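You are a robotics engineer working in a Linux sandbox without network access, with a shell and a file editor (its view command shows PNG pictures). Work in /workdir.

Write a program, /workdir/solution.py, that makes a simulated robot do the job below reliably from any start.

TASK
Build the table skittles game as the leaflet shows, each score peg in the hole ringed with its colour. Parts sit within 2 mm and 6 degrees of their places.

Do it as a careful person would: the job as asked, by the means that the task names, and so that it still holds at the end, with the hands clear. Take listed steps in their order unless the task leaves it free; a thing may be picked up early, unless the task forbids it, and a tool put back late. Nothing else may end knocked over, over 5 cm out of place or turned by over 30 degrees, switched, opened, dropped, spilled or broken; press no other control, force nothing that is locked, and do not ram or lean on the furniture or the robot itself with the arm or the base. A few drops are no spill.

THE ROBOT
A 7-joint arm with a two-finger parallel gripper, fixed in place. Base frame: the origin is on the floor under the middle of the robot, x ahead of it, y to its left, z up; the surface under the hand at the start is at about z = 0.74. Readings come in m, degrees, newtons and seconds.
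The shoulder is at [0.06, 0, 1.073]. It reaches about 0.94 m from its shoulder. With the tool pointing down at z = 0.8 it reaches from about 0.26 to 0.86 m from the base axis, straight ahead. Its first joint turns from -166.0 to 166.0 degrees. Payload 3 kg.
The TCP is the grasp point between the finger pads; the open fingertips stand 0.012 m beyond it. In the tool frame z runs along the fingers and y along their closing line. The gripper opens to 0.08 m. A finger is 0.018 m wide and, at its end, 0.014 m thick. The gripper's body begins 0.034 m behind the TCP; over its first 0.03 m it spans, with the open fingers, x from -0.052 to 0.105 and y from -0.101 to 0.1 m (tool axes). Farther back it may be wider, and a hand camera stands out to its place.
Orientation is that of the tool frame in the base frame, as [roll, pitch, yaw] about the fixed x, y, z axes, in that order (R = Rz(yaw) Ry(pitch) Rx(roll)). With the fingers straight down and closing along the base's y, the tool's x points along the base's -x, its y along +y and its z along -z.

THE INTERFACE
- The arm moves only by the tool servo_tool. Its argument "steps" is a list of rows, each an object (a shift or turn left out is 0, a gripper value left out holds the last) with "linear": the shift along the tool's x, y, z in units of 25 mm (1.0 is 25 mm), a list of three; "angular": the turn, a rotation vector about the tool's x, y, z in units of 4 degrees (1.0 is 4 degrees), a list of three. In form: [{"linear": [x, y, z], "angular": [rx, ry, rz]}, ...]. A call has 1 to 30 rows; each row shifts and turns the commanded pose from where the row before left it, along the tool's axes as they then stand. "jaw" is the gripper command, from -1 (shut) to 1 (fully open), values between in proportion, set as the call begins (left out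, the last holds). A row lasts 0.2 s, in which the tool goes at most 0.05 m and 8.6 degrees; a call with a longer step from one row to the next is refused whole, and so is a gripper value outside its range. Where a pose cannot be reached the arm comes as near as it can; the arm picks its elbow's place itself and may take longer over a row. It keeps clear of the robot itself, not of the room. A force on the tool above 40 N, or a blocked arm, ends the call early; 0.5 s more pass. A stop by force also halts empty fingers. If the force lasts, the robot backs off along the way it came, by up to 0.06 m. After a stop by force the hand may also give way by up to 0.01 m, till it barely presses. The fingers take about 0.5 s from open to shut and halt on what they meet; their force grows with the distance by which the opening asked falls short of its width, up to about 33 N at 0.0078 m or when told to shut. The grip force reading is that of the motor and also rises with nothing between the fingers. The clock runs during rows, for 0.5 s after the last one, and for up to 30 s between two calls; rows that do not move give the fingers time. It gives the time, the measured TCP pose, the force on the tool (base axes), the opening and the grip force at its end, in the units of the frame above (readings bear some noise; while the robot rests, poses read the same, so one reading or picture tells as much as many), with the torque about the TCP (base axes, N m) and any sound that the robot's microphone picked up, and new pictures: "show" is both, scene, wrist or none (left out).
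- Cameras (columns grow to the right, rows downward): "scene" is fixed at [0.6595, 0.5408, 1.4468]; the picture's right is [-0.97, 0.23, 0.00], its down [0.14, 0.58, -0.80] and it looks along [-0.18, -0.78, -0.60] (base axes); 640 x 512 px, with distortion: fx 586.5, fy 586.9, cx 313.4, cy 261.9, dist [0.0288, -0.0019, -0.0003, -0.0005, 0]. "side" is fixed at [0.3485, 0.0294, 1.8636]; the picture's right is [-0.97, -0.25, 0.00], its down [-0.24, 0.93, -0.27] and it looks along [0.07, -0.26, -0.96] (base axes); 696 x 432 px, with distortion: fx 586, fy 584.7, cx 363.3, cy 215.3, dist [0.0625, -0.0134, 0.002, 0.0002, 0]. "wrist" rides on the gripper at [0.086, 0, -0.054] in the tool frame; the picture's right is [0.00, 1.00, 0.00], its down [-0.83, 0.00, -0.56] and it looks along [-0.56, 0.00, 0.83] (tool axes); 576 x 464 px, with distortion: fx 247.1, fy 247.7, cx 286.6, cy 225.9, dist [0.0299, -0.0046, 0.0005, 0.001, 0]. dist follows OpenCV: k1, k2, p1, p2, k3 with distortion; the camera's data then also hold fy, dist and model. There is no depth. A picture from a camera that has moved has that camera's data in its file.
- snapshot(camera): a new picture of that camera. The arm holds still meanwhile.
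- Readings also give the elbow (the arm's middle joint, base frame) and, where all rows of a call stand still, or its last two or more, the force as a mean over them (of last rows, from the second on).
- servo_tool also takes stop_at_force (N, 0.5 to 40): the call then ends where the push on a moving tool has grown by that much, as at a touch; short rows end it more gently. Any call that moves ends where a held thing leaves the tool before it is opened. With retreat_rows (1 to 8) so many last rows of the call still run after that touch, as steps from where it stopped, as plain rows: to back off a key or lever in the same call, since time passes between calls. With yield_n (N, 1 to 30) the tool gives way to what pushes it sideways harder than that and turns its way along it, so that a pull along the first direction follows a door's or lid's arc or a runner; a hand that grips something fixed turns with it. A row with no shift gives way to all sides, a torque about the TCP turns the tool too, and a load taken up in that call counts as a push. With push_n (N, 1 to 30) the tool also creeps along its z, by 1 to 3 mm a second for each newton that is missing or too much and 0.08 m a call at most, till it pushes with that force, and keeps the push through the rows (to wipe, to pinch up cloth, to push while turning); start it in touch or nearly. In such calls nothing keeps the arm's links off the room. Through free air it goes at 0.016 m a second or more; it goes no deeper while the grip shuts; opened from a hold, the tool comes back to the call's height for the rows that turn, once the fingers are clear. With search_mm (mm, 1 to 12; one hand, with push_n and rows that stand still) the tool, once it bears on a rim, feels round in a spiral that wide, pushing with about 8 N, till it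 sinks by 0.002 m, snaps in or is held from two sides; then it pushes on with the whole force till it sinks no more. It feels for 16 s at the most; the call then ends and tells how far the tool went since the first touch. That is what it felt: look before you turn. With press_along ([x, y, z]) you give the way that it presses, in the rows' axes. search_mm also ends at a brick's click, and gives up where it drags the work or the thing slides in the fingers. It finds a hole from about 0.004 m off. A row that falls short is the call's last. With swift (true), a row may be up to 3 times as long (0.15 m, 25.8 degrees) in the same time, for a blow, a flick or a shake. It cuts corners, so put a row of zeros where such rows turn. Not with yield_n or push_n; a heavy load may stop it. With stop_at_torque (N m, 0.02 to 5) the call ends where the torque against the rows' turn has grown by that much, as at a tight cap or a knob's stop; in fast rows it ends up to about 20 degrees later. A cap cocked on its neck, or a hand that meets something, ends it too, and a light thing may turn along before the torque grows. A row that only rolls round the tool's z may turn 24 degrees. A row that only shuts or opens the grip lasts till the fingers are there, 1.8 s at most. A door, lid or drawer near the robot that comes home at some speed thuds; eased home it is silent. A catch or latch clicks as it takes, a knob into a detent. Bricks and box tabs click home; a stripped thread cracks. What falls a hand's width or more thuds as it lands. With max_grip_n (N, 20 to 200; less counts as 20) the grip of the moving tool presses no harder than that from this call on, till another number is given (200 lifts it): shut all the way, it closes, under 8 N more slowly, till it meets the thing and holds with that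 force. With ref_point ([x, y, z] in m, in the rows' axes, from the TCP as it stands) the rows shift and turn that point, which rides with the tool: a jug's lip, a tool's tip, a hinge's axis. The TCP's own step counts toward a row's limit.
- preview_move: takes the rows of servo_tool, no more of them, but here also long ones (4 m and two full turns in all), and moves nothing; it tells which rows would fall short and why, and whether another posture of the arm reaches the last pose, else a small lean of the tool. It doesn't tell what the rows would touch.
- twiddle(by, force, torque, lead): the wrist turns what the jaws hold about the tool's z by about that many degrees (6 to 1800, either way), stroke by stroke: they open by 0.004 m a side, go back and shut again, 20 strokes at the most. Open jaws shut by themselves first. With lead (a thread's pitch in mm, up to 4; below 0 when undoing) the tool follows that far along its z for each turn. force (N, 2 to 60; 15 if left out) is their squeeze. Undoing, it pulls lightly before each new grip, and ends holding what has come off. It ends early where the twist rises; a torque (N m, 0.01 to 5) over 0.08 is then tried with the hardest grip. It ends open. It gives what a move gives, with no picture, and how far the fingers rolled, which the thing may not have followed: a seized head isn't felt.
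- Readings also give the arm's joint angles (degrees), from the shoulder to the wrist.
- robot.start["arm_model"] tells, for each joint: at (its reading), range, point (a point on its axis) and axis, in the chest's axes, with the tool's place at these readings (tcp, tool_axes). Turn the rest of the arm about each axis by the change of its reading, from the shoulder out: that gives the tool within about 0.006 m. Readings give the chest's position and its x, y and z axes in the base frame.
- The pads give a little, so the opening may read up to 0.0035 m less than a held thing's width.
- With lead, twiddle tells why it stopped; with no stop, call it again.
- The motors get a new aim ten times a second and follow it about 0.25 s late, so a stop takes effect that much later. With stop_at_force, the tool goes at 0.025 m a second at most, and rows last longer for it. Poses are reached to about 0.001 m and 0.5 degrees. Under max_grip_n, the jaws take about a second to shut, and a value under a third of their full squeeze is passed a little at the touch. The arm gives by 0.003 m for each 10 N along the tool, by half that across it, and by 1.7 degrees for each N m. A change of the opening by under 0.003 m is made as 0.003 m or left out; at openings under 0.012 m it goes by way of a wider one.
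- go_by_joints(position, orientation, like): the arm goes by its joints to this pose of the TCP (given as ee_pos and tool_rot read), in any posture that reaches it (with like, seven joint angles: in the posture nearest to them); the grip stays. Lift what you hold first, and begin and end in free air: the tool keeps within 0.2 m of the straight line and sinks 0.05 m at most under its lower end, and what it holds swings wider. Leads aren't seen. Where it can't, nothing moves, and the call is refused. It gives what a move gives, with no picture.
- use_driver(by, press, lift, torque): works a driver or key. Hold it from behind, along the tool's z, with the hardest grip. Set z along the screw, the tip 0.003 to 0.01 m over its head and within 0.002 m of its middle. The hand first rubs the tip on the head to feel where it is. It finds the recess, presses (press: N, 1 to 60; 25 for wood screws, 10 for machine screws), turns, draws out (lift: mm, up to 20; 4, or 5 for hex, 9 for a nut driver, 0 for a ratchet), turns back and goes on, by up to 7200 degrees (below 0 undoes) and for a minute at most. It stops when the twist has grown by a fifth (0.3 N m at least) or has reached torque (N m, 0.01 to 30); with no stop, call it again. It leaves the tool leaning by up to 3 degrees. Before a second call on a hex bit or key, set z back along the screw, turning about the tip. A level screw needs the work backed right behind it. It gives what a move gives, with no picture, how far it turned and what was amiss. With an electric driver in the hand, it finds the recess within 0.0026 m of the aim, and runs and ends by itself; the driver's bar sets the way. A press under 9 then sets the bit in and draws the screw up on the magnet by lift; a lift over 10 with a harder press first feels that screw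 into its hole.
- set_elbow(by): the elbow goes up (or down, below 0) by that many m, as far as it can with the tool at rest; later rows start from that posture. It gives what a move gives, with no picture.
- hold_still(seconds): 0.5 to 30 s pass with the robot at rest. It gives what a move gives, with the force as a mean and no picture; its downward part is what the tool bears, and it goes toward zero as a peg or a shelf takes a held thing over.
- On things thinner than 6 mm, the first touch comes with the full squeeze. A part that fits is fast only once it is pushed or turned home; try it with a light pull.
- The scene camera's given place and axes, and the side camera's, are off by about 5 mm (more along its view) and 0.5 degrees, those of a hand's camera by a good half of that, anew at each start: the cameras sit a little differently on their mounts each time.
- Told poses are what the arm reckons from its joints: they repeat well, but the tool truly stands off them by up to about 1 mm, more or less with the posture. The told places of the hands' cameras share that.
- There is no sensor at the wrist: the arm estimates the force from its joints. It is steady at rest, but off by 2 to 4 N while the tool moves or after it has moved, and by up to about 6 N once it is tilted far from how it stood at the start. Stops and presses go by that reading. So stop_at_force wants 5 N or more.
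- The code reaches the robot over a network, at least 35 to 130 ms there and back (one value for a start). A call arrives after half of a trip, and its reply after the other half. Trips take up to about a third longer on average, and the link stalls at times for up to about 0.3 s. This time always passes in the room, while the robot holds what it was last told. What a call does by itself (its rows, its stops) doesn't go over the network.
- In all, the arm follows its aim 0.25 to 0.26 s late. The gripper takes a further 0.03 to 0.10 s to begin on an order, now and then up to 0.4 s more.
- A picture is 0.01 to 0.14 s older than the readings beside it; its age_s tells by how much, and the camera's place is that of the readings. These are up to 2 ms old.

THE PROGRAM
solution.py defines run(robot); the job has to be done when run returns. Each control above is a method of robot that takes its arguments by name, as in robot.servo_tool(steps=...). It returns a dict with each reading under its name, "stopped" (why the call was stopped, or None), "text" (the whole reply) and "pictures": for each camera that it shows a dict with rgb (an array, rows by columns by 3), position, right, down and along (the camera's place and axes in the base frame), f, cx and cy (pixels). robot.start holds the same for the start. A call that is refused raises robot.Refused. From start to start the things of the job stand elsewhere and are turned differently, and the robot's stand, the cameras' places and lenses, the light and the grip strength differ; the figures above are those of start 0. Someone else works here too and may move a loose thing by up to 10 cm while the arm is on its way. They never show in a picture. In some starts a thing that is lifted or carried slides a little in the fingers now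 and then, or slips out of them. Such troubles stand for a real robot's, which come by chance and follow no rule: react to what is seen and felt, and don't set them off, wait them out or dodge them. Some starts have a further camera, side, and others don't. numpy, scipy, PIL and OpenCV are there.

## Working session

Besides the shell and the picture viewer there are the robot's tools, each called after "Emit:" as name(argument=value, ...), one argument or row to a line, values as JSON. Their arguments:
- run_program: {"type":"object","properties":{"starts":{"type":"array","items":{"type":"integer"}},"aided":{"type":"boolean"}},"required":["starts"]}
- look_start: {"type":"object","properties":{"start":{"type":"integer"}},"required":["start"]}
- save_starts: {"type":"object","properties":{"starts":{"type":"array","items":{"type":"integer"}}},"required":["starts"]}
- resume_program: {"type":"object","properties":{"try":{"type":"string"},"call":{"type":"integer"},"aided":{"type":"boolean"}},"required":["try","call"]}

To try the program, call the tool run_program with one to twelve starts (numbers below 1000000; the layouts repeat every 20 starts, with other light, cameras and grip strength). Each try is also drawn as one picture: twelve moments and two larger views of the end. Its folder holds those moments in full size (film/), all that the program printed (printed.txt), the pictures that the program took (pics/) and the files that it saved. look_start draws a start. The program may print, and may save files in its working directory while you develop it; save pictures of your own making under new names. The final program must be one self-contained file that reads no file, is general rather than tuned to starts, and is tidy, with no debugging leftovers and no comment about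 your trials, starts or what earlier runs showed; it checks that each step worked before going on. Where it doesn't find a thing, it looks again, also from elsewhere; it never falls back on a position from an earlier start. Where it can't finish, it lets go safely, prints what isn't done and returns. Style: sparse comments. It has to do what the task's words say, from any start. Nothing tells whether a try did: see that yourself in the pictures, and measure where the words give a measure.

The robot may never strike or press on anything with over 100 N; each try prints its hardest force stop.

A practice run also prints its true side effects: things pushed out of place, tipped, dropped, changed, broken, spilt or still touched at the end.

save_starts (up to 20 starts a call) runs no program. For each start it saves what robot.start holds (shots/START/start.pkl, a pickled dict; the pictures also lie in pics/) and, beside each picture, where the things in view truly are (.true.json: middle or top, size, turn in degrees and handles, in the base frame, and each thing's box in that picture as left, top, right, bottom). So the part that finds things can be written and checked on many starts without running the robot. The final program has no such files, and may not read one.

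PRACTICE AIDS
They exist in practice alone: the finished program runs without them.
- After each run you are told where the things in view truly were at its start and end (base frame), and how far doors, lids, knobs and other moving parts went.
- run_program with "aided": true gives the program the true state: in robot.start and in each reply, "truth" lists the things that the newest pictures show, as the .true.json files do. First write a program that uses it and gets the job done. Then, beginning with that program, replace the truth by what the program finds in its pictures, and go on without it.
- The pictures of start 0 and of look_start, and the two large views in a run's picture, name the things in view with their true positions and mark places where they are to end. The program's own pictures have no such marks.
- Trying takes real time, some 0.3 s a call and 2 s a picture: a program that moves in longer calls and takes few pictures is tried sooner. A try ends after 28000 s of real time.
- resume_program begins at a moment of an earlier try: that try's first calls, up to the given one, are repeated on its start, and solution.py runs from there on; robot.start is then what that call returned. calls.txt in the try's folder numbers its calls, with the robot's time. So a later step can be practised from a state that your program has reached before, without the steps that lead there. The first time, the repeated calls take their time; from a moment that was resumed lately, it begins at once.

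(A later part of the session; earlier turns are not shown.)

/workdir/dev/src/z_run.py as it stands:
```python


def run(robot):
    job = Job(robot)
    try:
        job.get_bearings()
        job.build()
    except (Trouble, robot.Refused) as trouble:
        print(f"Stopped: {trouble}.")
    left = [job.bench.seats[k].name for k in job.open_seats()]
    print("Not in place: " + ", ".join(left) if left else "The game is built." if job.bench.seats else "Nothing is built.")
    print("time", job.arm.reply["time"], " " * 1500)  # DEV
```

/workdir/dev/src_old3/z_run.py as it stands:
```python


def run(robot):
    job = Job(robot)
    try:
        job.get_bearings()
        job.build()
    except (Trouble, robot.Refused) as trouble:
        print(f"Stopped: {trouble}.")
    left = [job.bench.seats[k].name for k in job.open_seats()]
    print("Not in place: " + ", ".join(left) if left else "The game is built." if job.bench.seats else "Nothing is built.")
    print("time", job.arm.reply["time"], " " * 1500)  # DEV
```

```bash
cd /workdir; sed -i 's/    print("time", job.arm.reply\["time"\], " " \* 1500)  # DEV/    print("-" * 1100, "time", job.arm.reply["time"], left)  # DEV/' dev/src/z_run.py; cat > dev/show.py <<'EOF'
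import sys,re,glob
# compact view of a run's prints: ordinary tokens are dropped
F=float
for r in sys.argv[1:]:
    for d in sorted(glob.glob(f'/workdir/runs/{r}*')):
        print('==',d.split('/')[-1]);prev=[]
        for l in open(d+'/printed.txt'):
            l=l.rstrip().replace('-'*1100,'')
            if not l: continue
            l=re.sub(r'np\.float\d+\(([^)]*)\)',lambda m:m.group(1)[:4],l).replace('array','')
            l=re.sub(r' b\(([-\d.]+) ([-\d.]+) ([-\d.]+)\|([\d.]+) (\d+)\)',lambda m:m.group(0) if max(abs(F(m.group(1))),abs(F(m.group(2))))>1.2 or F(m.group(4))<.6 and int(m.group(5))>19 else '',l)
            l=re.sub(r' h\(([-\d.]+) ([-\d.]+) ([-\d.]+) q([\d.]+)/([\d.]+)\)',lambda m:m.group(0) if max(abs(F(m.group(k))) for k in (1,2,3))>1.1 or F(m.group(4))<.2 else '',l)
            l=re.sub(r' [a-z][a-z]\(([\d.]+) q([\d.]+) m([\d.]+)\)',lambda m:m.group(0) if F(m.group(1))>2.6 or F(m.group(3))<.45 else '',l)
            l=re.sub(r' aim\(([\d.]+) q([\d.]+)\)',lambda m:m.group(0) if F(m.group(1))>1.8 or F(m.group(2))<.3 else '',l)
            l=re.sub(r' t\[([-\d. ]+)\]',lambda m:m.group(0) if max(abs(F(x)) for x in m.group(1).split())>1.5 else '',l)
            l=re.sub(r' RESYNC\[([-\d. ]+)\]',lambda m:m.group(0) if max(abs(F(x)) for x in m.group(1).split())>6 else '',l)
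            l=re.sub(r'( \d\.\d)+ +end\[([-\d. ]+)\]',lambda m:'' if abs(F(m.group(2).split()[2]))<1.3 else m.group(1)+' end[%s]'%m.group(2),l)
            l=re.sub(r' w[\d.]+','',l);l=re.sub(r' F-?\d+','',l);l=re.sub(r' +',' ',l);l=l.replace(' sure 0.00','').replace('. ',' ').replace('.]',']').replace('[ ','[')
            l=l.replace(' [stopped in row 3: it sank and bears again, or is held from t]','').replace('; the commanded pose is now the measured one','')
            if re.fullmatch(r'\d+ \d+s [a-z ]+\[[-\d ]+\] p0 L\d ?',l): continue
            m=re.fullmatch(r' inspect [a-z ]+\[[-\d ]+\] t[\d.]+ q([\d.]+) moved ([\d.]+)( sure ([\d.]+))?',l)
            if m and F(m.group(1))>.4 and F(m.group(2))<1.5 and (not m.group(4) or F(m.group(4))>.3): continue
            if l.startswith((' spot',' found [] {}',' cal')) or l.strip()=='audit': continue
            if l in prev[-2:]: continue
            prev.append(l);print(l[:300])
EOF
python3 dev/show.py 017_start29 017_start32 017_start35 017_start36
```

```text
== 017_start29
 found [('short rail', ([-306., -66., 26]), 2, 0.72), ('short rail', ([-416., -33., 4]), 90, 0.78), ('post', ([-436., 76., 11]), 90, 0.74)] {}
 shifted short rail [-415.82 -33.11 4 ] [-416.01 -33.49 5.43] 3.896250565289595 0.754343833719154
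Trouble: something is in the way of the post.
Trouble: the post could not be set down.
2 235s post [-248 -10 33] p0 L0 down18.6 down18.4 down18.4
 found [('post', ([200., -51., 33]), 0, 0.76)] {}
3 458s post [-436 77 11] p112 L21 h(0.5 -0.0 -0.2 q0.17/0.32) down-0.7
 inspect post [-258 73 20] t90.0 q0.79 moved 2.8 sure 0.40
 REFUSED
 posture [-1 28 17 141 -72 -33 14] [36 10 0 141 107 28 -139] [-1 27 17 141 -73 -33 14]
3 511s post [-258 73 20] p45 L45 down0.5
 TRAVEL stopped in row 4: the held thing left the tool [-92.83 -174.46 8.73 2.26 -1.62 91.19] [104.6 32.9 -19.1 109.1 19 39.2 -60 ] [68.53 28.7 0 111.75 0.23 39.79 -156.65]
Trouble: stopped in row 4: the held thing left the tool.
6 692s short rail [-306 -67 26] p0 L2 [stopped in row 4: the held thing left the tool; the commande]
 shifted short rail [-416.01 -33.49 5.43] [-416.26 -32.58 4 ] 4.12167742493322 0.8150680016424507
 found [('short rail', ([-301., -66., 28]), 5, 0.72)] {}
6 806s short rail [-301 -66 29] p0 L5 SLID(-0.9 12.9 0.5 q0.28/0.76) MAT SLID(-1.0 13.4 0.4 q0.19/0.72)
Trouble: no short rail can be taken.
11 1474s skittle [384 15 40] p0 L0 1.1 end[-0.8 0.3 2.8] MAT
Not in place: short rail
time 1819.7
== 017_start32
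 found [('post', ([-231., 158., 11]), 90, 0.75), ('skittle', ([454., 101., 9]), 94, 0.75), ('skittle', ([493., 49., 9]), 94, 0.7)] {}
3 295s post [-231 159 11] p90 L0 down-0.1
 inspect post [-220 85 20] t90.0 q0.79 moved 0.4 sure 0.30
3 353s post [-220 85 20] p45 L45 down0.2
3 414s post [-221 85 33] p0 L0 0.3 end[0.6 0.2 9.5] SEARCH[0.1 0.4 0.2]
 TRAVEL stopped in row 4: the held thing left the tool [23.83 374.21 15.9 -0.08 0.13 -89.85] [-9.7 19 2.6 131.3 -1.6 29.9 -50.8] [-51.13 6.36 0 148.14 0.09 25.47 -6.28]
Trouble: stopped in row 4: the held thing left the tool.
7 554s short rail [-270 -24 26] p0 L0 [stopped in row 4: the held thing left the tool; the commande]
 found [('short rail', ([-269., -14., 23]), 90, 0.41)] {}
 inspect short rail [-270 -14 24] t76.0 q0.37 moved 4.9
 shifted short rail [-269.87 -13.53 23.6 ] [-270.06 -14.3 24.25] 4.2322054910095765 0.4526691349389716
Trouble: no short rail can be taken.
 inspect short rail [-270 -15 25] t61.2 q0.45 moved 2.5
 inspect short rail [-270 -16 26] t53.1 q0.47 moved 3.2
 shifted short rail [-269.82 -15.9 26.49] [-269.81 -17.54 28.88] 5.874225278228285 0.709165573089578
Trouble: no short rail can be taken.
14 1214s skittle [175 -157 40] p25 L25
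15 1282s skittle [494 49 9] p90 L3 t[-0.2 -0.6 -1.6] down-1.2
 inspect skittle [358 -65 18] t93.8 q0.75 moved 2.0
15 1334s skittle [358 -65 18] p45 L48 down0.4
16 1428s skittle [455 101 9] p90 L3 SLID(-0.1 -0.2 4.4 q0.12/0.47) MAT SLID(0.2 -0.6 4.7 q0.20/0.43) down0.5
 TRAVEL stopped in row 5: the held thing left the tool [-0.19 -34.26 54.37 -1.26 91.28 33.59] [-68.4 8.9 -4.2 145.7 -92.2 41.2 -35 ] [-91.12 29.49 0 101.64 9.83 93.03 -169.64]
Trouble: stopped in row 5: the held thing left the tool.
16 1486s skittle [361 -65 18] p45 L48 [stopped in row 5: the held thing left the tool; the commande]
 shifted short rail [-269.96 -17.54 28.8 ] [-269.39 -14.79 24.96] 11.306160230288615 0.4543795210605727
 found [('skittle', ([348., -64., 40]), 0, 0.65)] {}
Not in place: short rail
time 1743.8
== 017_start35
 found [('long rail', ([-270., -148., 27]), 8, 0.87), ('post', ([-432., -147., 11]), 90, 0.73), ('post', ([-439., 119., 11]), 90, 0.67), ('skittle', ([441., -73., 9]), 94, 0.65)] {}
 shifted long rail [-269.83 -148.28 26.77] [-270.34 -149.95 25.93] 4.08048636816528 0.7748451267945203
 inspect post [-433 -146 11] t90.0 q0.80 moved 0.7 sure 0.18
2 252s post [-433 -146 11] p90 L0 down-0.2
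2 309s post [-460 -109 11] p45 L45 down-0.2
2 369s post [-220 99 33] p0 L0 0.7 end[0.3 0.3 9.4] SEARCH[-1.4 -1.5 0.2] b(-1.7 -1.0 0.3|1.00 149)
 inspect post [-439 119 11] t90.0 q0.74 moved 0.6 sure 0.16
3 447s post [-439 119 11] p135 L44 down0.0
 inspect post [-216 87 20] t90.0 q0.30 moved 61.3 sure 0.02
 shifted post [-216.12 87.02 20 ] [-207.88 92.17 20 ] 9.734452088016429 0.6156903628058736
3 511s post [-208 92 20] p55 L35 SLID(1.4 3.0 8.1 q0.23/0.74) MAT SLID(2.0 2.1 8.0 q0.23/0.83) down1.3
 inspect post [-226 97 33] t180.0 q0.55 moved 60.1 sure 0.35
Trouble: no post can be taken.
 inspect post [-226 97 33] t180.0 q0.62 moved 0.4 sure 0.30
13 1051s skittle [366 -194 31] p12 L11
14 1086s skittle [56 -183 40] p12 L11
15 1124s skittle [220 -179 40] p25 L25
16 1182s skittle [442 -73 9] p90 L3 down0.2
16 1236s skittle [361 -110 18] p45 L48 down0.3
Not in place: post, long rail, long rail, short rail, short rail
time 1425.4
== 017_start36
 found [('short rail', ([-419., -5., 11]), 83, 0.75)] {}
 shifted short rail [-269.93 -65.75 26.34] [-269.28 -65.28 23 ] 3.4344685898195584 0.7892986078525692
 TRAVEL stopped in row 8: the held thing left the tool [-99.01 226.36 15 -7.02 2.35 -36.58] [64.2 32.4 -19.5 106.6 26.4 37.1 -53.3] [24.97 20.66 0 125.72 10.34 22.48 -28.07]
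Trouble: stopped in row 8: the held thing left the tool.
3 300s post [-352 123 33] p12 L11 [stopped in row 8: the held thing left the tool; the commande]
 shifted short rail [-269.28 -65.28 23 ] [-269.73 -65.7 26.49] 3.550809065786034 0.6243490826009898
 found [('post', ([-153., 7., 20]), 90, 0.77)] {}
 inspect post [-153 7 20] t90.0 q0.81 moved 0.3 sure 0.11
Trouble: no post can be taken.
 inspect post [-154 7 20] t90.0 q0.80 moved 0.3 sure 0.18
 inspect post [-154 7 20] t90.0 q0.81 moved 0.2 sure 0.05
Trouble: no post can be taken.
 inspect post [-154 7 20] t90.0 q0.82 moved 0.1 sure 0.03
 inspect post [-154 7 20] t90.0 q0.81 moved 0.1 sure 0.05
Trouble: no post can be taken.
 inspect post [-154 7 20] t90.0 q0.80 moved 0.1 sure 0.05
 inspect post [-153 7 20] t90.0 q0.82 moved 0.2 sure 0.03
Trouble: no post can be taken.
16 1078s skittle [249 86 40] p12 L11
17 1113s blue peg [330 60 39] p12 L11 0.5 end[0 0.3 10.5] SEARCH[-0.1 1.2 -1.2]
18 1169s red peg [190 60 38] p0 L0 1.1 end[-0 1 10.4] SEARCH[-0.3 1.4 -0.2]
19 1209s top [303 132 26] p25 L25
Not in place: post, long rail, long rail, short rail, short rail
time 1263.1
```

```bash
cd /workdir; python3 dev/show.py 017_start21 017_start27 017_start30 017_start34 017_start37 017_start38 017_start39 017_start46 | cut -c1-220
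```

```text
== 017_start21
 found [('short rail', ([-428., 35., 19]), 6, 0.81)] {}
Trouble: something is in the way of the post.
Trouble: the post could not be set down.
0 131s post [-358 -55 33] p0 L0 0.7 end[-0 -0.1 14.7] SEARCH[1 -5.9 14.4] MAT h(0.0 0.0 0.0 q0.07/0.11) b(1.2 -5.0 1.1|0.92 302) h(0.1 0.0 0.0 q0.18/0.24) down14.9 h(0.1 0.1 0.1 q0.16/0.25) down14.5 h(0.1 0.1 0.1 q0.15/0
 found [('post', ([360., -20., 33]), 0, 0.76)] {}
0 340s post [360 -20 33] p0 L0 0.2 end[-0.1 -0.2 8.9] SEARCH[0.4 -8.7 -0.3] b(1.0 -4.8 1.3|0.95 263)
1 423s post [-268 104 33] p12 L11
2 457s post [-341 26 33] p12 L12
3 511s post [-353 122 33] p35 L34
 inspect short rail [-428 34 20] t10.2 q0.71 moved 2.2
7 677s short rail [-428 34 20] p35 L39 SLID(2.5 -1.8 -17.9 q0.30/0.50) MAT SLID(-0.1 7.8 4.2 q0.51/0.62) SLID(2.7 -3.5 -13.6 q0.56/0.73) down-4.6
Trouble: the short rail would not go in.
Trouble: the short rail could not be set down.
7 720s short rail [-380 -65 23] p0 L0 0.7 end[-0.2 1.2 17 ] SEARCH[0.8 -0.3 17.1] MAT SLID(0.2 0.8 17.1 q0.02/0.45) 0.3 end[0.5 -0.2 31 ] SEARCH[-0.7 0.1 16.2] MAT h(-0.0 -0.0 0.0 q0.01/0.13) h(-0.0 0.0 0.0 q0.07/0.15) 0
 found [('short rail', ([-262., 70., 23]), 0, 0.79)] {}
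7 996s short rail [-262 70 23] p0 L0 0.4 end[-0.6 0.1 3.2] SEARCH[2.5 -4.5 3.2] b(2.0 -1.3 -0.9|0.94 218)
The game is built.
time 1503.2
== 017_start27
2 268s post [-269 113 33] p25 L25
3 312s post [-442 27 24] p25 L25
6 415s short rail [-270 -66 26] p0 L0 0.8 end[-0.6 0.3 35.5] SEARCH[-0.4 -0.9 18.3] MAT SLID(0.2 1.0 -5.7 q0.42/0.69)
 audit lo(2.7 q0.69 m0.86)
The game is built.
time 919.1
== 017_start30
 found [('post', ([-281., 174., 11]), 90, 0.67)] {}
 inspect post [-281 174 11] t90.0 q0.84 moved 0.4 sure 0.12
3 303s post [-281 174 11] p112 L21 down-0.3
3 361s post [-220 85 20] p45 L44 down0.1
4 448s long rail [-357 -166 23] p0 L0 0.7 end[-1 0.8 28.7] SEARCH[-1.5 1.3 19.9] MAT SLID(0.9 0.7 8.6 q0.19/0.77)
The game is built.
time 1013.0
== 017_start34
 found [('post', ([-316., 179., 11]), 90, 0.68), ('skittle', ([171., 170., 9]), 94, 0.67)] {}
0 179s post [-244 76 33] p0 L0 0.7 end[0.3 0.7 9.4] SEARCH[0.1 0.3 0.2]
2 256s post [-445 3 24] p0 L0 0.7 end[-0.1 0.8 10.3] SEARCH[0.6 -0 0.1]
 inspect post [-316 179 11] t90.0 q0.80 moved 0.2 sure 0.25
3 328s post [-316 179 11] p112 L22 down0.1
 inspect post [261 -65 20] t90.0 q0.75 moved 0.7 sure 0.18
3 390s post [261 -65 20] p45 L44 down0.2
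16 935s skittle [171 170 9] p90 L3 down0.4
 REFUSED
 posture [-48 27 54 124 -165 -7 -207] [11 8 0 139 106 24 -132] [-48 28 54 124 -165 -7 -207]
 TRAVEL None [-4.14 7.58 2.82 7.87 4.34 33.48] [-47.3 27.3 52.8 123.4 -164.8 -7.6 -207.4] [11.47 7.67 0 139.35 105.59 23.93 -132.11]
Trouble: the arm did not get where it was sent.
 REFUSED
 posture [14 22 -9 113 -153 -26 -135] [9 38 0 87 7 99 -172] [14 22 -9 113 -154 -26 -134]
 TRAVEL None [-9.19 -4.69 9.71 -49.93 49.64 -99.87] [11.4 25.6 -4.2 106.6 -163.1 -32.8 -112.9] [9.4 37.9 0 87.28 6.71 99.39 -172.23]
Trouble: the arm did not get where it was sent.
 REFUSED
 posture [16 23 -8 110 -165 -28 -131] [1 28 0 105 31 83 -148] [16 23 -8 110 -165 -28 -131]
 TRAVEL None [-11.09 1.79 12.31 -62.85 35.57 -150.35] [11.4 25.6 -4.1 106.7 -163.3 -33 -118.1] [0.91 28.3 0 104.95 30.77 82.77 -148.17]
Trouble: the arm did not get where it was sent.
 REFUSED
 posture [8 25 -1 107 -163 -33 -125] [-1 19 0 121 49 65 -137] [8 25 -1 107 -163 -33 -125]
 TRAVEL None [-9.41 7.64 12.33 52.4 -12.17 144.8 ] [4.7 25.8 2.1 107.1 -162.3 -32.9 -132.7] [-0.8 19.11 0 121.16 48.56 65.13 -137.3 ]
Trouble: the arm did not get where it was sent.
16 991s skittle [360 -79 18] p45 L48 RESYNC[-3.5 7 2.5 7.8 3.9 34 ] RESYNC[-10.2 -5.4 9.1 -61.5 50.4 -106.8] RESYNC[-12.6 1.2 12.6 77.2 -31.2 158.6] RESYNC[-10 7.4 11.8 55.3 -15.5 149.5]
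 posture [75 14 -52 130 -157 -30 -34] [92 29 0 90 3 75 11] [93 29 -0 90 3 75 11]
 found [('skittle', ([382., -69., 18]), 94, 0.59)] {}
16 1174s skittle [382 -69 18] p45 L48 down0.1
The game is built.
time 1372.6
== 017_start37
 found [('post', ([-438., -79., 11]), 90, 0.75), ('skittle', ([309., 177., 9]), 94, 0.6), ('top', ([285., 103., 27]), 49, 0.51)] {}
2 238s post [-440 95 24] p12 L12
 inspect post [-438 -78 11] t90.0 q0.80 moved 0.3 sure 0.28
3 305s post [-438 -78 11] p90 L0 down0.5
3 359s post [360 -109 20] p45 L45 down0.3
3 410s post [377 -110 33] p0 L0 1.5 end[0.5 0.1 8.2] SEARCH[-1.7 -3.9 0.1] b(-0.6 -1.7 -0.8|0.97 96)
6 518s short rail [-270 -24 26] p0 L0 0.7 end[0.2 0.4 29.1] SEARCH[-0.7 1.1 19 ] MAT SLID(-0.3 -0.3 -12.3 q0.31/0.65)
16 888s skittle [309 178 9] p90 L3 down0.3
16 939s skittle [359 -65 18] p45 L48 down0.4
16 971s skittle [379 -64 40] p0 L0 0.8 end[0.2 0.7 2.6] MAT
19 1112s top [285 103 27] p12 L37
The game is built.
time 1158.5
== 017_start38
 found [('post', ([-257., 159., 11]), 90, 0.74), ('skittle', ([455., -1., 9]), 94, 0.74)] {}
 inspect post [-257 160 11] t90.0 q0.77 moved 0.6 sure 0.28
3 295s post [-257 160 11] p90 L0 down-0.4
 inspect post [-460 -110 11] t90.0 q0.77 moved 0.2 sure 0.30
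3 349s post [-460 -110 11] p45 L45 down-0.6
4 442s long rail [-307 29 23] p0 L0 0.8 end[0.4 0.8 20.3] SEARCH[-0.1 0.5 1.1]
8 582s king [74 -182 46] p25 L25
 TRAVEL stopped in row 13: the held thing left the tool [0.3 0.64 -0.1 0.24 -0.22 -0.09] [-7.6 -16.8 -5.7 163.9 -2.8 32.9 1.6] [-12.78 -16.61 0 163.64 0.61 33.19 -0.9 ]
Trouble: stopped in row 13: the held thing left the tool.
15 813s skittle [219 -146 40] p25 L25 0.7 end[0.7 0.1 2.4] [stopped in row 13: the held thing left the tool; the command]
 found [('skittle', ([168., -134., 18]), 94, 0.67)] {}
15 965s skittle [455 -1 9] p90 L3 down0.1
 REFUSED
 posture [-123 26 74 138 -165 -5 -207] [-41 -2 0 152 103 29 -136] [-123 26 74 138 -165 -5 -208]
 TRAVEL None [-3.37 10.29 2.1 10.52 4.48 41.37] [-122.2 25.2 73.2 138.3 -164.6 -4.8 -207.3] [-41.27 -2.41 0 152.33 102.84 28.71 -136.31]
Trouble: the arm did not get where it was sent.
 REFUSED
 posture [-122 25 73 138 -165 -5 -207] [-41 -2 0 152 103 29 -136] [-122 25 73 138 -165 -5 -207]
 TRAVEL None [-4.57 11.39 3.3 10.57 4.84 40.76] [-121.2 24.6 72.7 138.1 -164.5 -5.1 -207.2] [-41.27 -2.41 0 152.33 102.84 28.71 -136.31]
Trouble: the arm did not get where it was sent.
 REFUSED
 posture [-46 15 3 123 -165 -28 -122] [-40 26 0 107 4 92 -176] [-46 15 3 123 -165 -28 -122]
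 TRAVEL None [-9.73 -6.34 10.75 -44.33 46.67 -95.84] [-38.8 17.5 -4.5 120.1 -163.6 -32.5 -113.2] [-39.7 25.89 0 107.35 3.79 91.8 -176.2 ]
Trouble: the arm did not get where it was sent.
 REFUSED
 posture [-38 17 -5 120 -164 -32 -112] [-40 26 0 107 4 92 -176] [-38 17 -5 120 -164 -32 -112]
 TRAVEL None [-9.77 -7.96 13.21 -43.31 46.85 -94.03] [-37.7 17.6 -5.3 120.2 -163.9 -32.5 -110.6] [-39.7 25.89 0 107.35 3.79 91.8 -176.2 ]
Trouble: the arm did not get where it was sent.
15 1020s skittle [359 -66 18] p45 L48 RESYNC[-2.8 9.6 1.5 10.2 4.1 41.6] RESYNC[-4 10.8 2.7 10.2 4.5 41 ] RESYNC[-10.9 -6.6 9 -52.4 47.4 -102.3] RESYNC[-10.2 -7.5 11.5 -44.1 47 -94.8]
 posture [94 19 -133 164 -144 -26 19] [59 24 0 102 18 54 83] [60 24 -1 102 18 54 83]
 found [('skittle', ([368., -61., 18]), 94, 0.74)] {}
15 1208s skittle [368 -60 18] p35 L58 down0.4
 TRAVEL stopped in row 8: the held thing left the tool [67.48 -32.01 22.8 8.83 -3.63 -31.56] [-32.8 -3.2 2.9 155.8 11 40.7 18.1] [-38.35 5.43 0 144.39 20.94 43.77 34.72]
Trouble: stopped in row 8: the held thing left the tool.
16 1304s skittle [168 -134 18] p112 L18 [stopped in row 8: the held thing left the tool; the commande]
 found [('skittle', ([259., -106., 18]), 94, 0.75)] {}
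16 1421s skittle [259 -106 18] p55 L38 down0.5
16 1456s skittle [380 -80 40] p0 L0 SLID(0.0 4.9 5.0 q0.15/0.42) MAT SLID(0.2 13.0 -1.3 q0.08/0.85)
The game is built.
time 1634.4
== 017_start39
 found [('post', ([-448., 65., 11]), 90, 0.62), ('post', ([-428., -56., 11]), 90, 0.54), ('skittle', ([348., 188., 9]), 94, 0.61)] {}
 inspect post [-428 -56 11] t90.0 q0.59 moved 0.8 sure 0.06
2 271s post [-428 -56 11] p90 L0 down-0.1
 inspect post [-460 -65 11] t90.0 q0.65 moved 57.7 sure 0.24
2 336s post [-460 -65 11] p90 L0 down0.2
2 394s post [-460 -63 11] p45 L45 down-0.0
3 519s post [-448 65 11] p112 L21 down0.5
 inspect post [-360 86 20] t90.0 q0.61 moved 0.8 sure 0.29
3 577s post [-360 86 20] p78 L12 down-0.1
3 630s post [-341 85 20] p55 L35 aim(0.4 q0.20) down-0.2
3 683s post [-280 100 33] p0 L0 0.7 end[0.2 0.5 8.8] SEARCH[-0.3 -3.4 -0.3] b(1.1 -2.2 -0.9|0.98 217)
4 737s long rail [-270 -150 26] p0 L0 SLID(0.0 9.6 0.1 q0.20/0.40) MAT SLID(0.1 11.1 1.0 q0.29/0.71)
7 851s short rail [-270 -66 26] p0 L0 1.2 end[-0 0.3 28.4] SEARCH[0.6 0.2 18 ] MAT SLID(-0.5 -0.8 -18.3 q0.35/0.62) SLID(0.4 -0.1 5.6 q0.49/0.66) MAT 0.9 end[-0.1 -0.1 19.2] SEARCH[0.4 0.6 0 ]
 TRAVEL stopped in row 5: the held thing left the tool [132.66 21.34 -2.76 -6.38 3.33 65.4 ] [40.4 -1 6 143.2 1 44.5 -22.9] [62.36 3.33 0 139.5 -0.49 37.32 -71.29]
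Trouble: stopped in row 5: the held thing left the tool.
10 991s skittle [442 -47 31] p0 L0 SLID(0.1 10.7 0.2 q0.13/0.65) MAT SLID(0.2 11.3 -0.2 q0.08/0.72) 0.3 end[0.4 0.1 2 ] MAT 0.2 end[-0.5 1.7 1.8] MAT 0.2 end[0.3 0.9 1.7] MAT [stopped in row 5: the held thing left the to
 found [('skittle', ([134., -93., 35]), 0, 0.21)] {}
 gone skittle [134.04 -92.7 34.79] 0.09935429937339689
 found [('skittle', ([136., -103., 17]), 90, 0.22)] {}
14 1321s skittle [201 -181 40] p12 L11
15 1395s skittle [348 187 9] p90 L3 down-0.5
 REFUSED
 posture [-60 24 67 134 -165 -2 -207] [16 2 0 146 114 22 -137] [-60 24 67 134 -165 -2 -207]
 TRAVEL None [-2.82 7.57 0.98 7.43 4.14 31.45] [-58.8 23.8 66 133.9 -164.7 -2.7 -207.4] [15.8 1.98 0 146.39 114.17 22.24 -137.4 ]
Trouble: the arm did not get where it was sent.
 REFUSED
 posture [-58 23 66 134 -165 -3 -207] [16 2 0 146 114 22 -137] [-58 23 66 134 -165 -3 -207]
 TRAVEL None [-3.22 8.84 2.38 7.64 4.29 30.95] [-57.8 23.5 65.4 133.9 -164.7 -2.6 -207.4] [15.8 1.98 0 146.39 114.17 22.24 -137.4 ]
Trouble: the arm did not get where it was sent.
 REFUSED
 posture [24 18 -12 117 -165 -28 -123] [16 31 0 99 1 95 -179] [24 18 -12 117 -165 -28 -123]
 TRAVEL None [-8.3 -7.27 9.59 -49.69 44.36 -92.09] [27.8 21.4 -16.2 114.1 -163.9 -32.7 -115.5] [15.73 31.2 0 98.55 0.52 95.38 -179.43]
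Trouble: the arm did not get where it was sent.
 REFUSED
 posture [28 21 -16 114 -164 -32 -115] [9 28 0 104 16 90 -163] [28 21 -16 114 -164 -32 -115]
 TRAVEL None [-10.98 -3.28 14.26 -56.51 39.97 -118.83] [28 21.3 -16.7 114.7 -162.6 -32.6 -113.2] [8.65 28.3 0 103.83 16.49 90.46 -162.67]
Trouble: the arm did not get where it was sent.
15 1448s skittle [360 -65 18] p45 L48 RESYNC[-1.1 7.3 0.9 7.6 3.7 32 ] RESYNC[-2.5 8.6 1.5 7.6 4.3 31 ] RESYNC[-9.5 -6.2 8.8 -56.8 44.6 -97.2] RESYNC[-11.7 -3.2 12.3 -58.6 39.1 -120.8]
 posture [57 15 -54 136 -145 -26 -7] [100 37 0 81 16 62 83] [99 37 2 81 14 62 84]
 shifted skittle [135.87 -103.27 16.64] [132.4 -100.94 17.19] 4.638537438315627 0.3039555194780955
 found [('skittle', ([372., -66., 18]), 94, 0.64)] {}
 gone skittle [132.4 -100.94 17.19] 0.2428919806727117
 found [('skittle', ([133., -104., 18]), 94, 0.62)] {}
15 1631s skittle [372 -65 18] p35 L58 down0.1
 REFUSED
 posture [129 -38 -120 125 -165 -30 -208] [-2 16 0 128 57 71 -144] [129 -38 -120 125 -165 -30 -208]
 TRAVEL None [-42.56 62.23 56.07 21.84 4.61 82.02] [129.2 -38.4 -120.2 125.1 -164.8 -29.9 -207.6] [-1.68 16.41 0 128.4 56.51 70.82 -144.17]
Trouble: the arm did not get where it was sent.
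 REFUSED
 posture [129 -38 -120 125 -165 -30 -208] [-2 16 0 128 57 71 -144] [129 -38 -120 125 -165 -30 -208]
 TRAVEL None [-44.17 61.97 56.64 21.5 4.85 81.71] [129.6 -38.4 -120.3 124.8 -164.8 -30.3 -207.8] [-1.68 16.41 0 128.4 56.51 70.82 -144.17]
Trouble: the arm did not get where it was sent.
 REFUSED
 posture [127 -33 -120 130 -153 -25 -192] [16 39 0 88 1 108 -179] [128 -32 -124 131 -148 -26 -198]
 TRAVEL None [-43.81 -59.12 51.02 -64.62 68.23 -129.22] [137.5 -31.8 -126.3 122.7 -164.5 -32.6 -159.2] [15.68 39.13 0 88.01 0.59 108.26 -179.42]
Trouble: the arm did not get where it was sent.
 REFUSED
 posture [136 -34 -126 122 -165 -32 -166] [-2 16 0 128 57 71 -144] [136 -34 -126 122 -165 -32 -166]
 TRAVEL None [-39.45 54.42 52.79 26.75 2.61 113.6 ] [135.9 -35 -125.6 121.9 -164.8 -32.8 -173.5] [-1.68 16.41 0 128.4 56.51 70.82 -144.17]
Trouble: the arm did not get where it was sent.
16 1726s skittle [133 -104 18] p55 L38 RESYNC[-42.6 62.2 56.1 21.8 4.6 82 ] RESYNC[-43.1 62.5 57.3 21.8 4.6 82 ] RESYNC[-49.9 -63.9 55.1 -86.1 70.2 -135.7] RESYNC[-42.4 56.6 52.7 28.8 1.4 119.8]
 posture [103 -25 -100 166 -140 -1 -52] [99 34 0 84 12 70 49] [97 34 2 84 11 70 50]
 found [('skittle', ([285., -64., 18]), 94, 0.69)] {}
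16 1901s skittle [285 -64 18] p45 L48 down0.2
Not in place: red peg, top
time 2003.9
== 017_start46
 found [('short rail', ([-433., 51., 4]), 90, 0.86), ('top', ([426., -134., 18]), 49, 0.52)] {}
 posture [63 33 6 107 -27 -5 20] [78 33 0 104 50 -3 -48] [78 33 -0 104 48 -3 -45]
7 438s short rail [-433 51 4] p45 L45 down-1.6
7 498s short rail [-259 85 84] p35 L54 down-0.0
19 941s top [425 -134 18] p0 L49
The game is built.
time 991.0
```

```bash
cd /workdir; ls; ls dev dev/src; wc -l dev/src/*.py; cat dev/mk.sh; cat dev/ed.py
```

```text
__pycache__
dev
pics
runs
shots
solution.py
start0
surv
v
dev:
cal0.pkl
col.pkl
ed.py
exp0.py
head0.py
lib.py
m1.py
m2.py
m3.py
m4.py
mk.sh
show.py
src
src_old
src_old2
src_old3
t_board.py
t_case.py
t_col.py
t_col2.py
t_col3.py
t_col4.py
t_col5.py
t_det.py
t_det2.py
t_fix.py
t_fix2.py
t_hold.py
t_ik.py
t_lens.py
t_like.py
t_like2.py
t_log.py
t_look.py
t_pic.py
t_plan.py
t_prof.py
t_prof2.py
t_rec.py
t_ring.py
t_sheet.py
t_sheet2.py
t_slide.py
t_why.py
tri.py
x_common.py
x_p1.py
x_p2.py
x_p3.py
x_survey.py

dev/src:
a_geom.py
a_zdev.py
b_shapes.py
c_view.py
d_parts.py
e_arm.py
f_plan.py
g_job.py
z_run.py
  123 dev/src/a_geom.py
   13 dev/src/a_zdev.py
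  235 dev/src/b_shapes.py
  296 dev/src/c_view.py
  271 dev/src/d_parts.py
  208 dev/src/e_arm.py
  310 dev/src/f_plan.py
  401 dev/src/g_job.py
   12 dev/src/z_run.py
 1869 total
#!/bin/bash
cd /workdir/dev; cat src/[a-y]_*.py ${1:-src/z_run.py} > ../solution.py; python3 -m py_compile ../solution.py && date
def sub(f,a,b,n=1):
    f='/workdir/dev/src/'+f
    s=open(f).read(); assert a in s,(f,a); open(f,'w').write(s.replace(a,b) if n==0 else s.replace(a,b,n))
def cut(f,a,b,new):
    f='/workdir/dev/src/'+f
    s=open(f).read(); i=s.index(a); j=s.index(b,i) if b else len(s); open(f,'w').write(s[:i]+new+s[j:])
```

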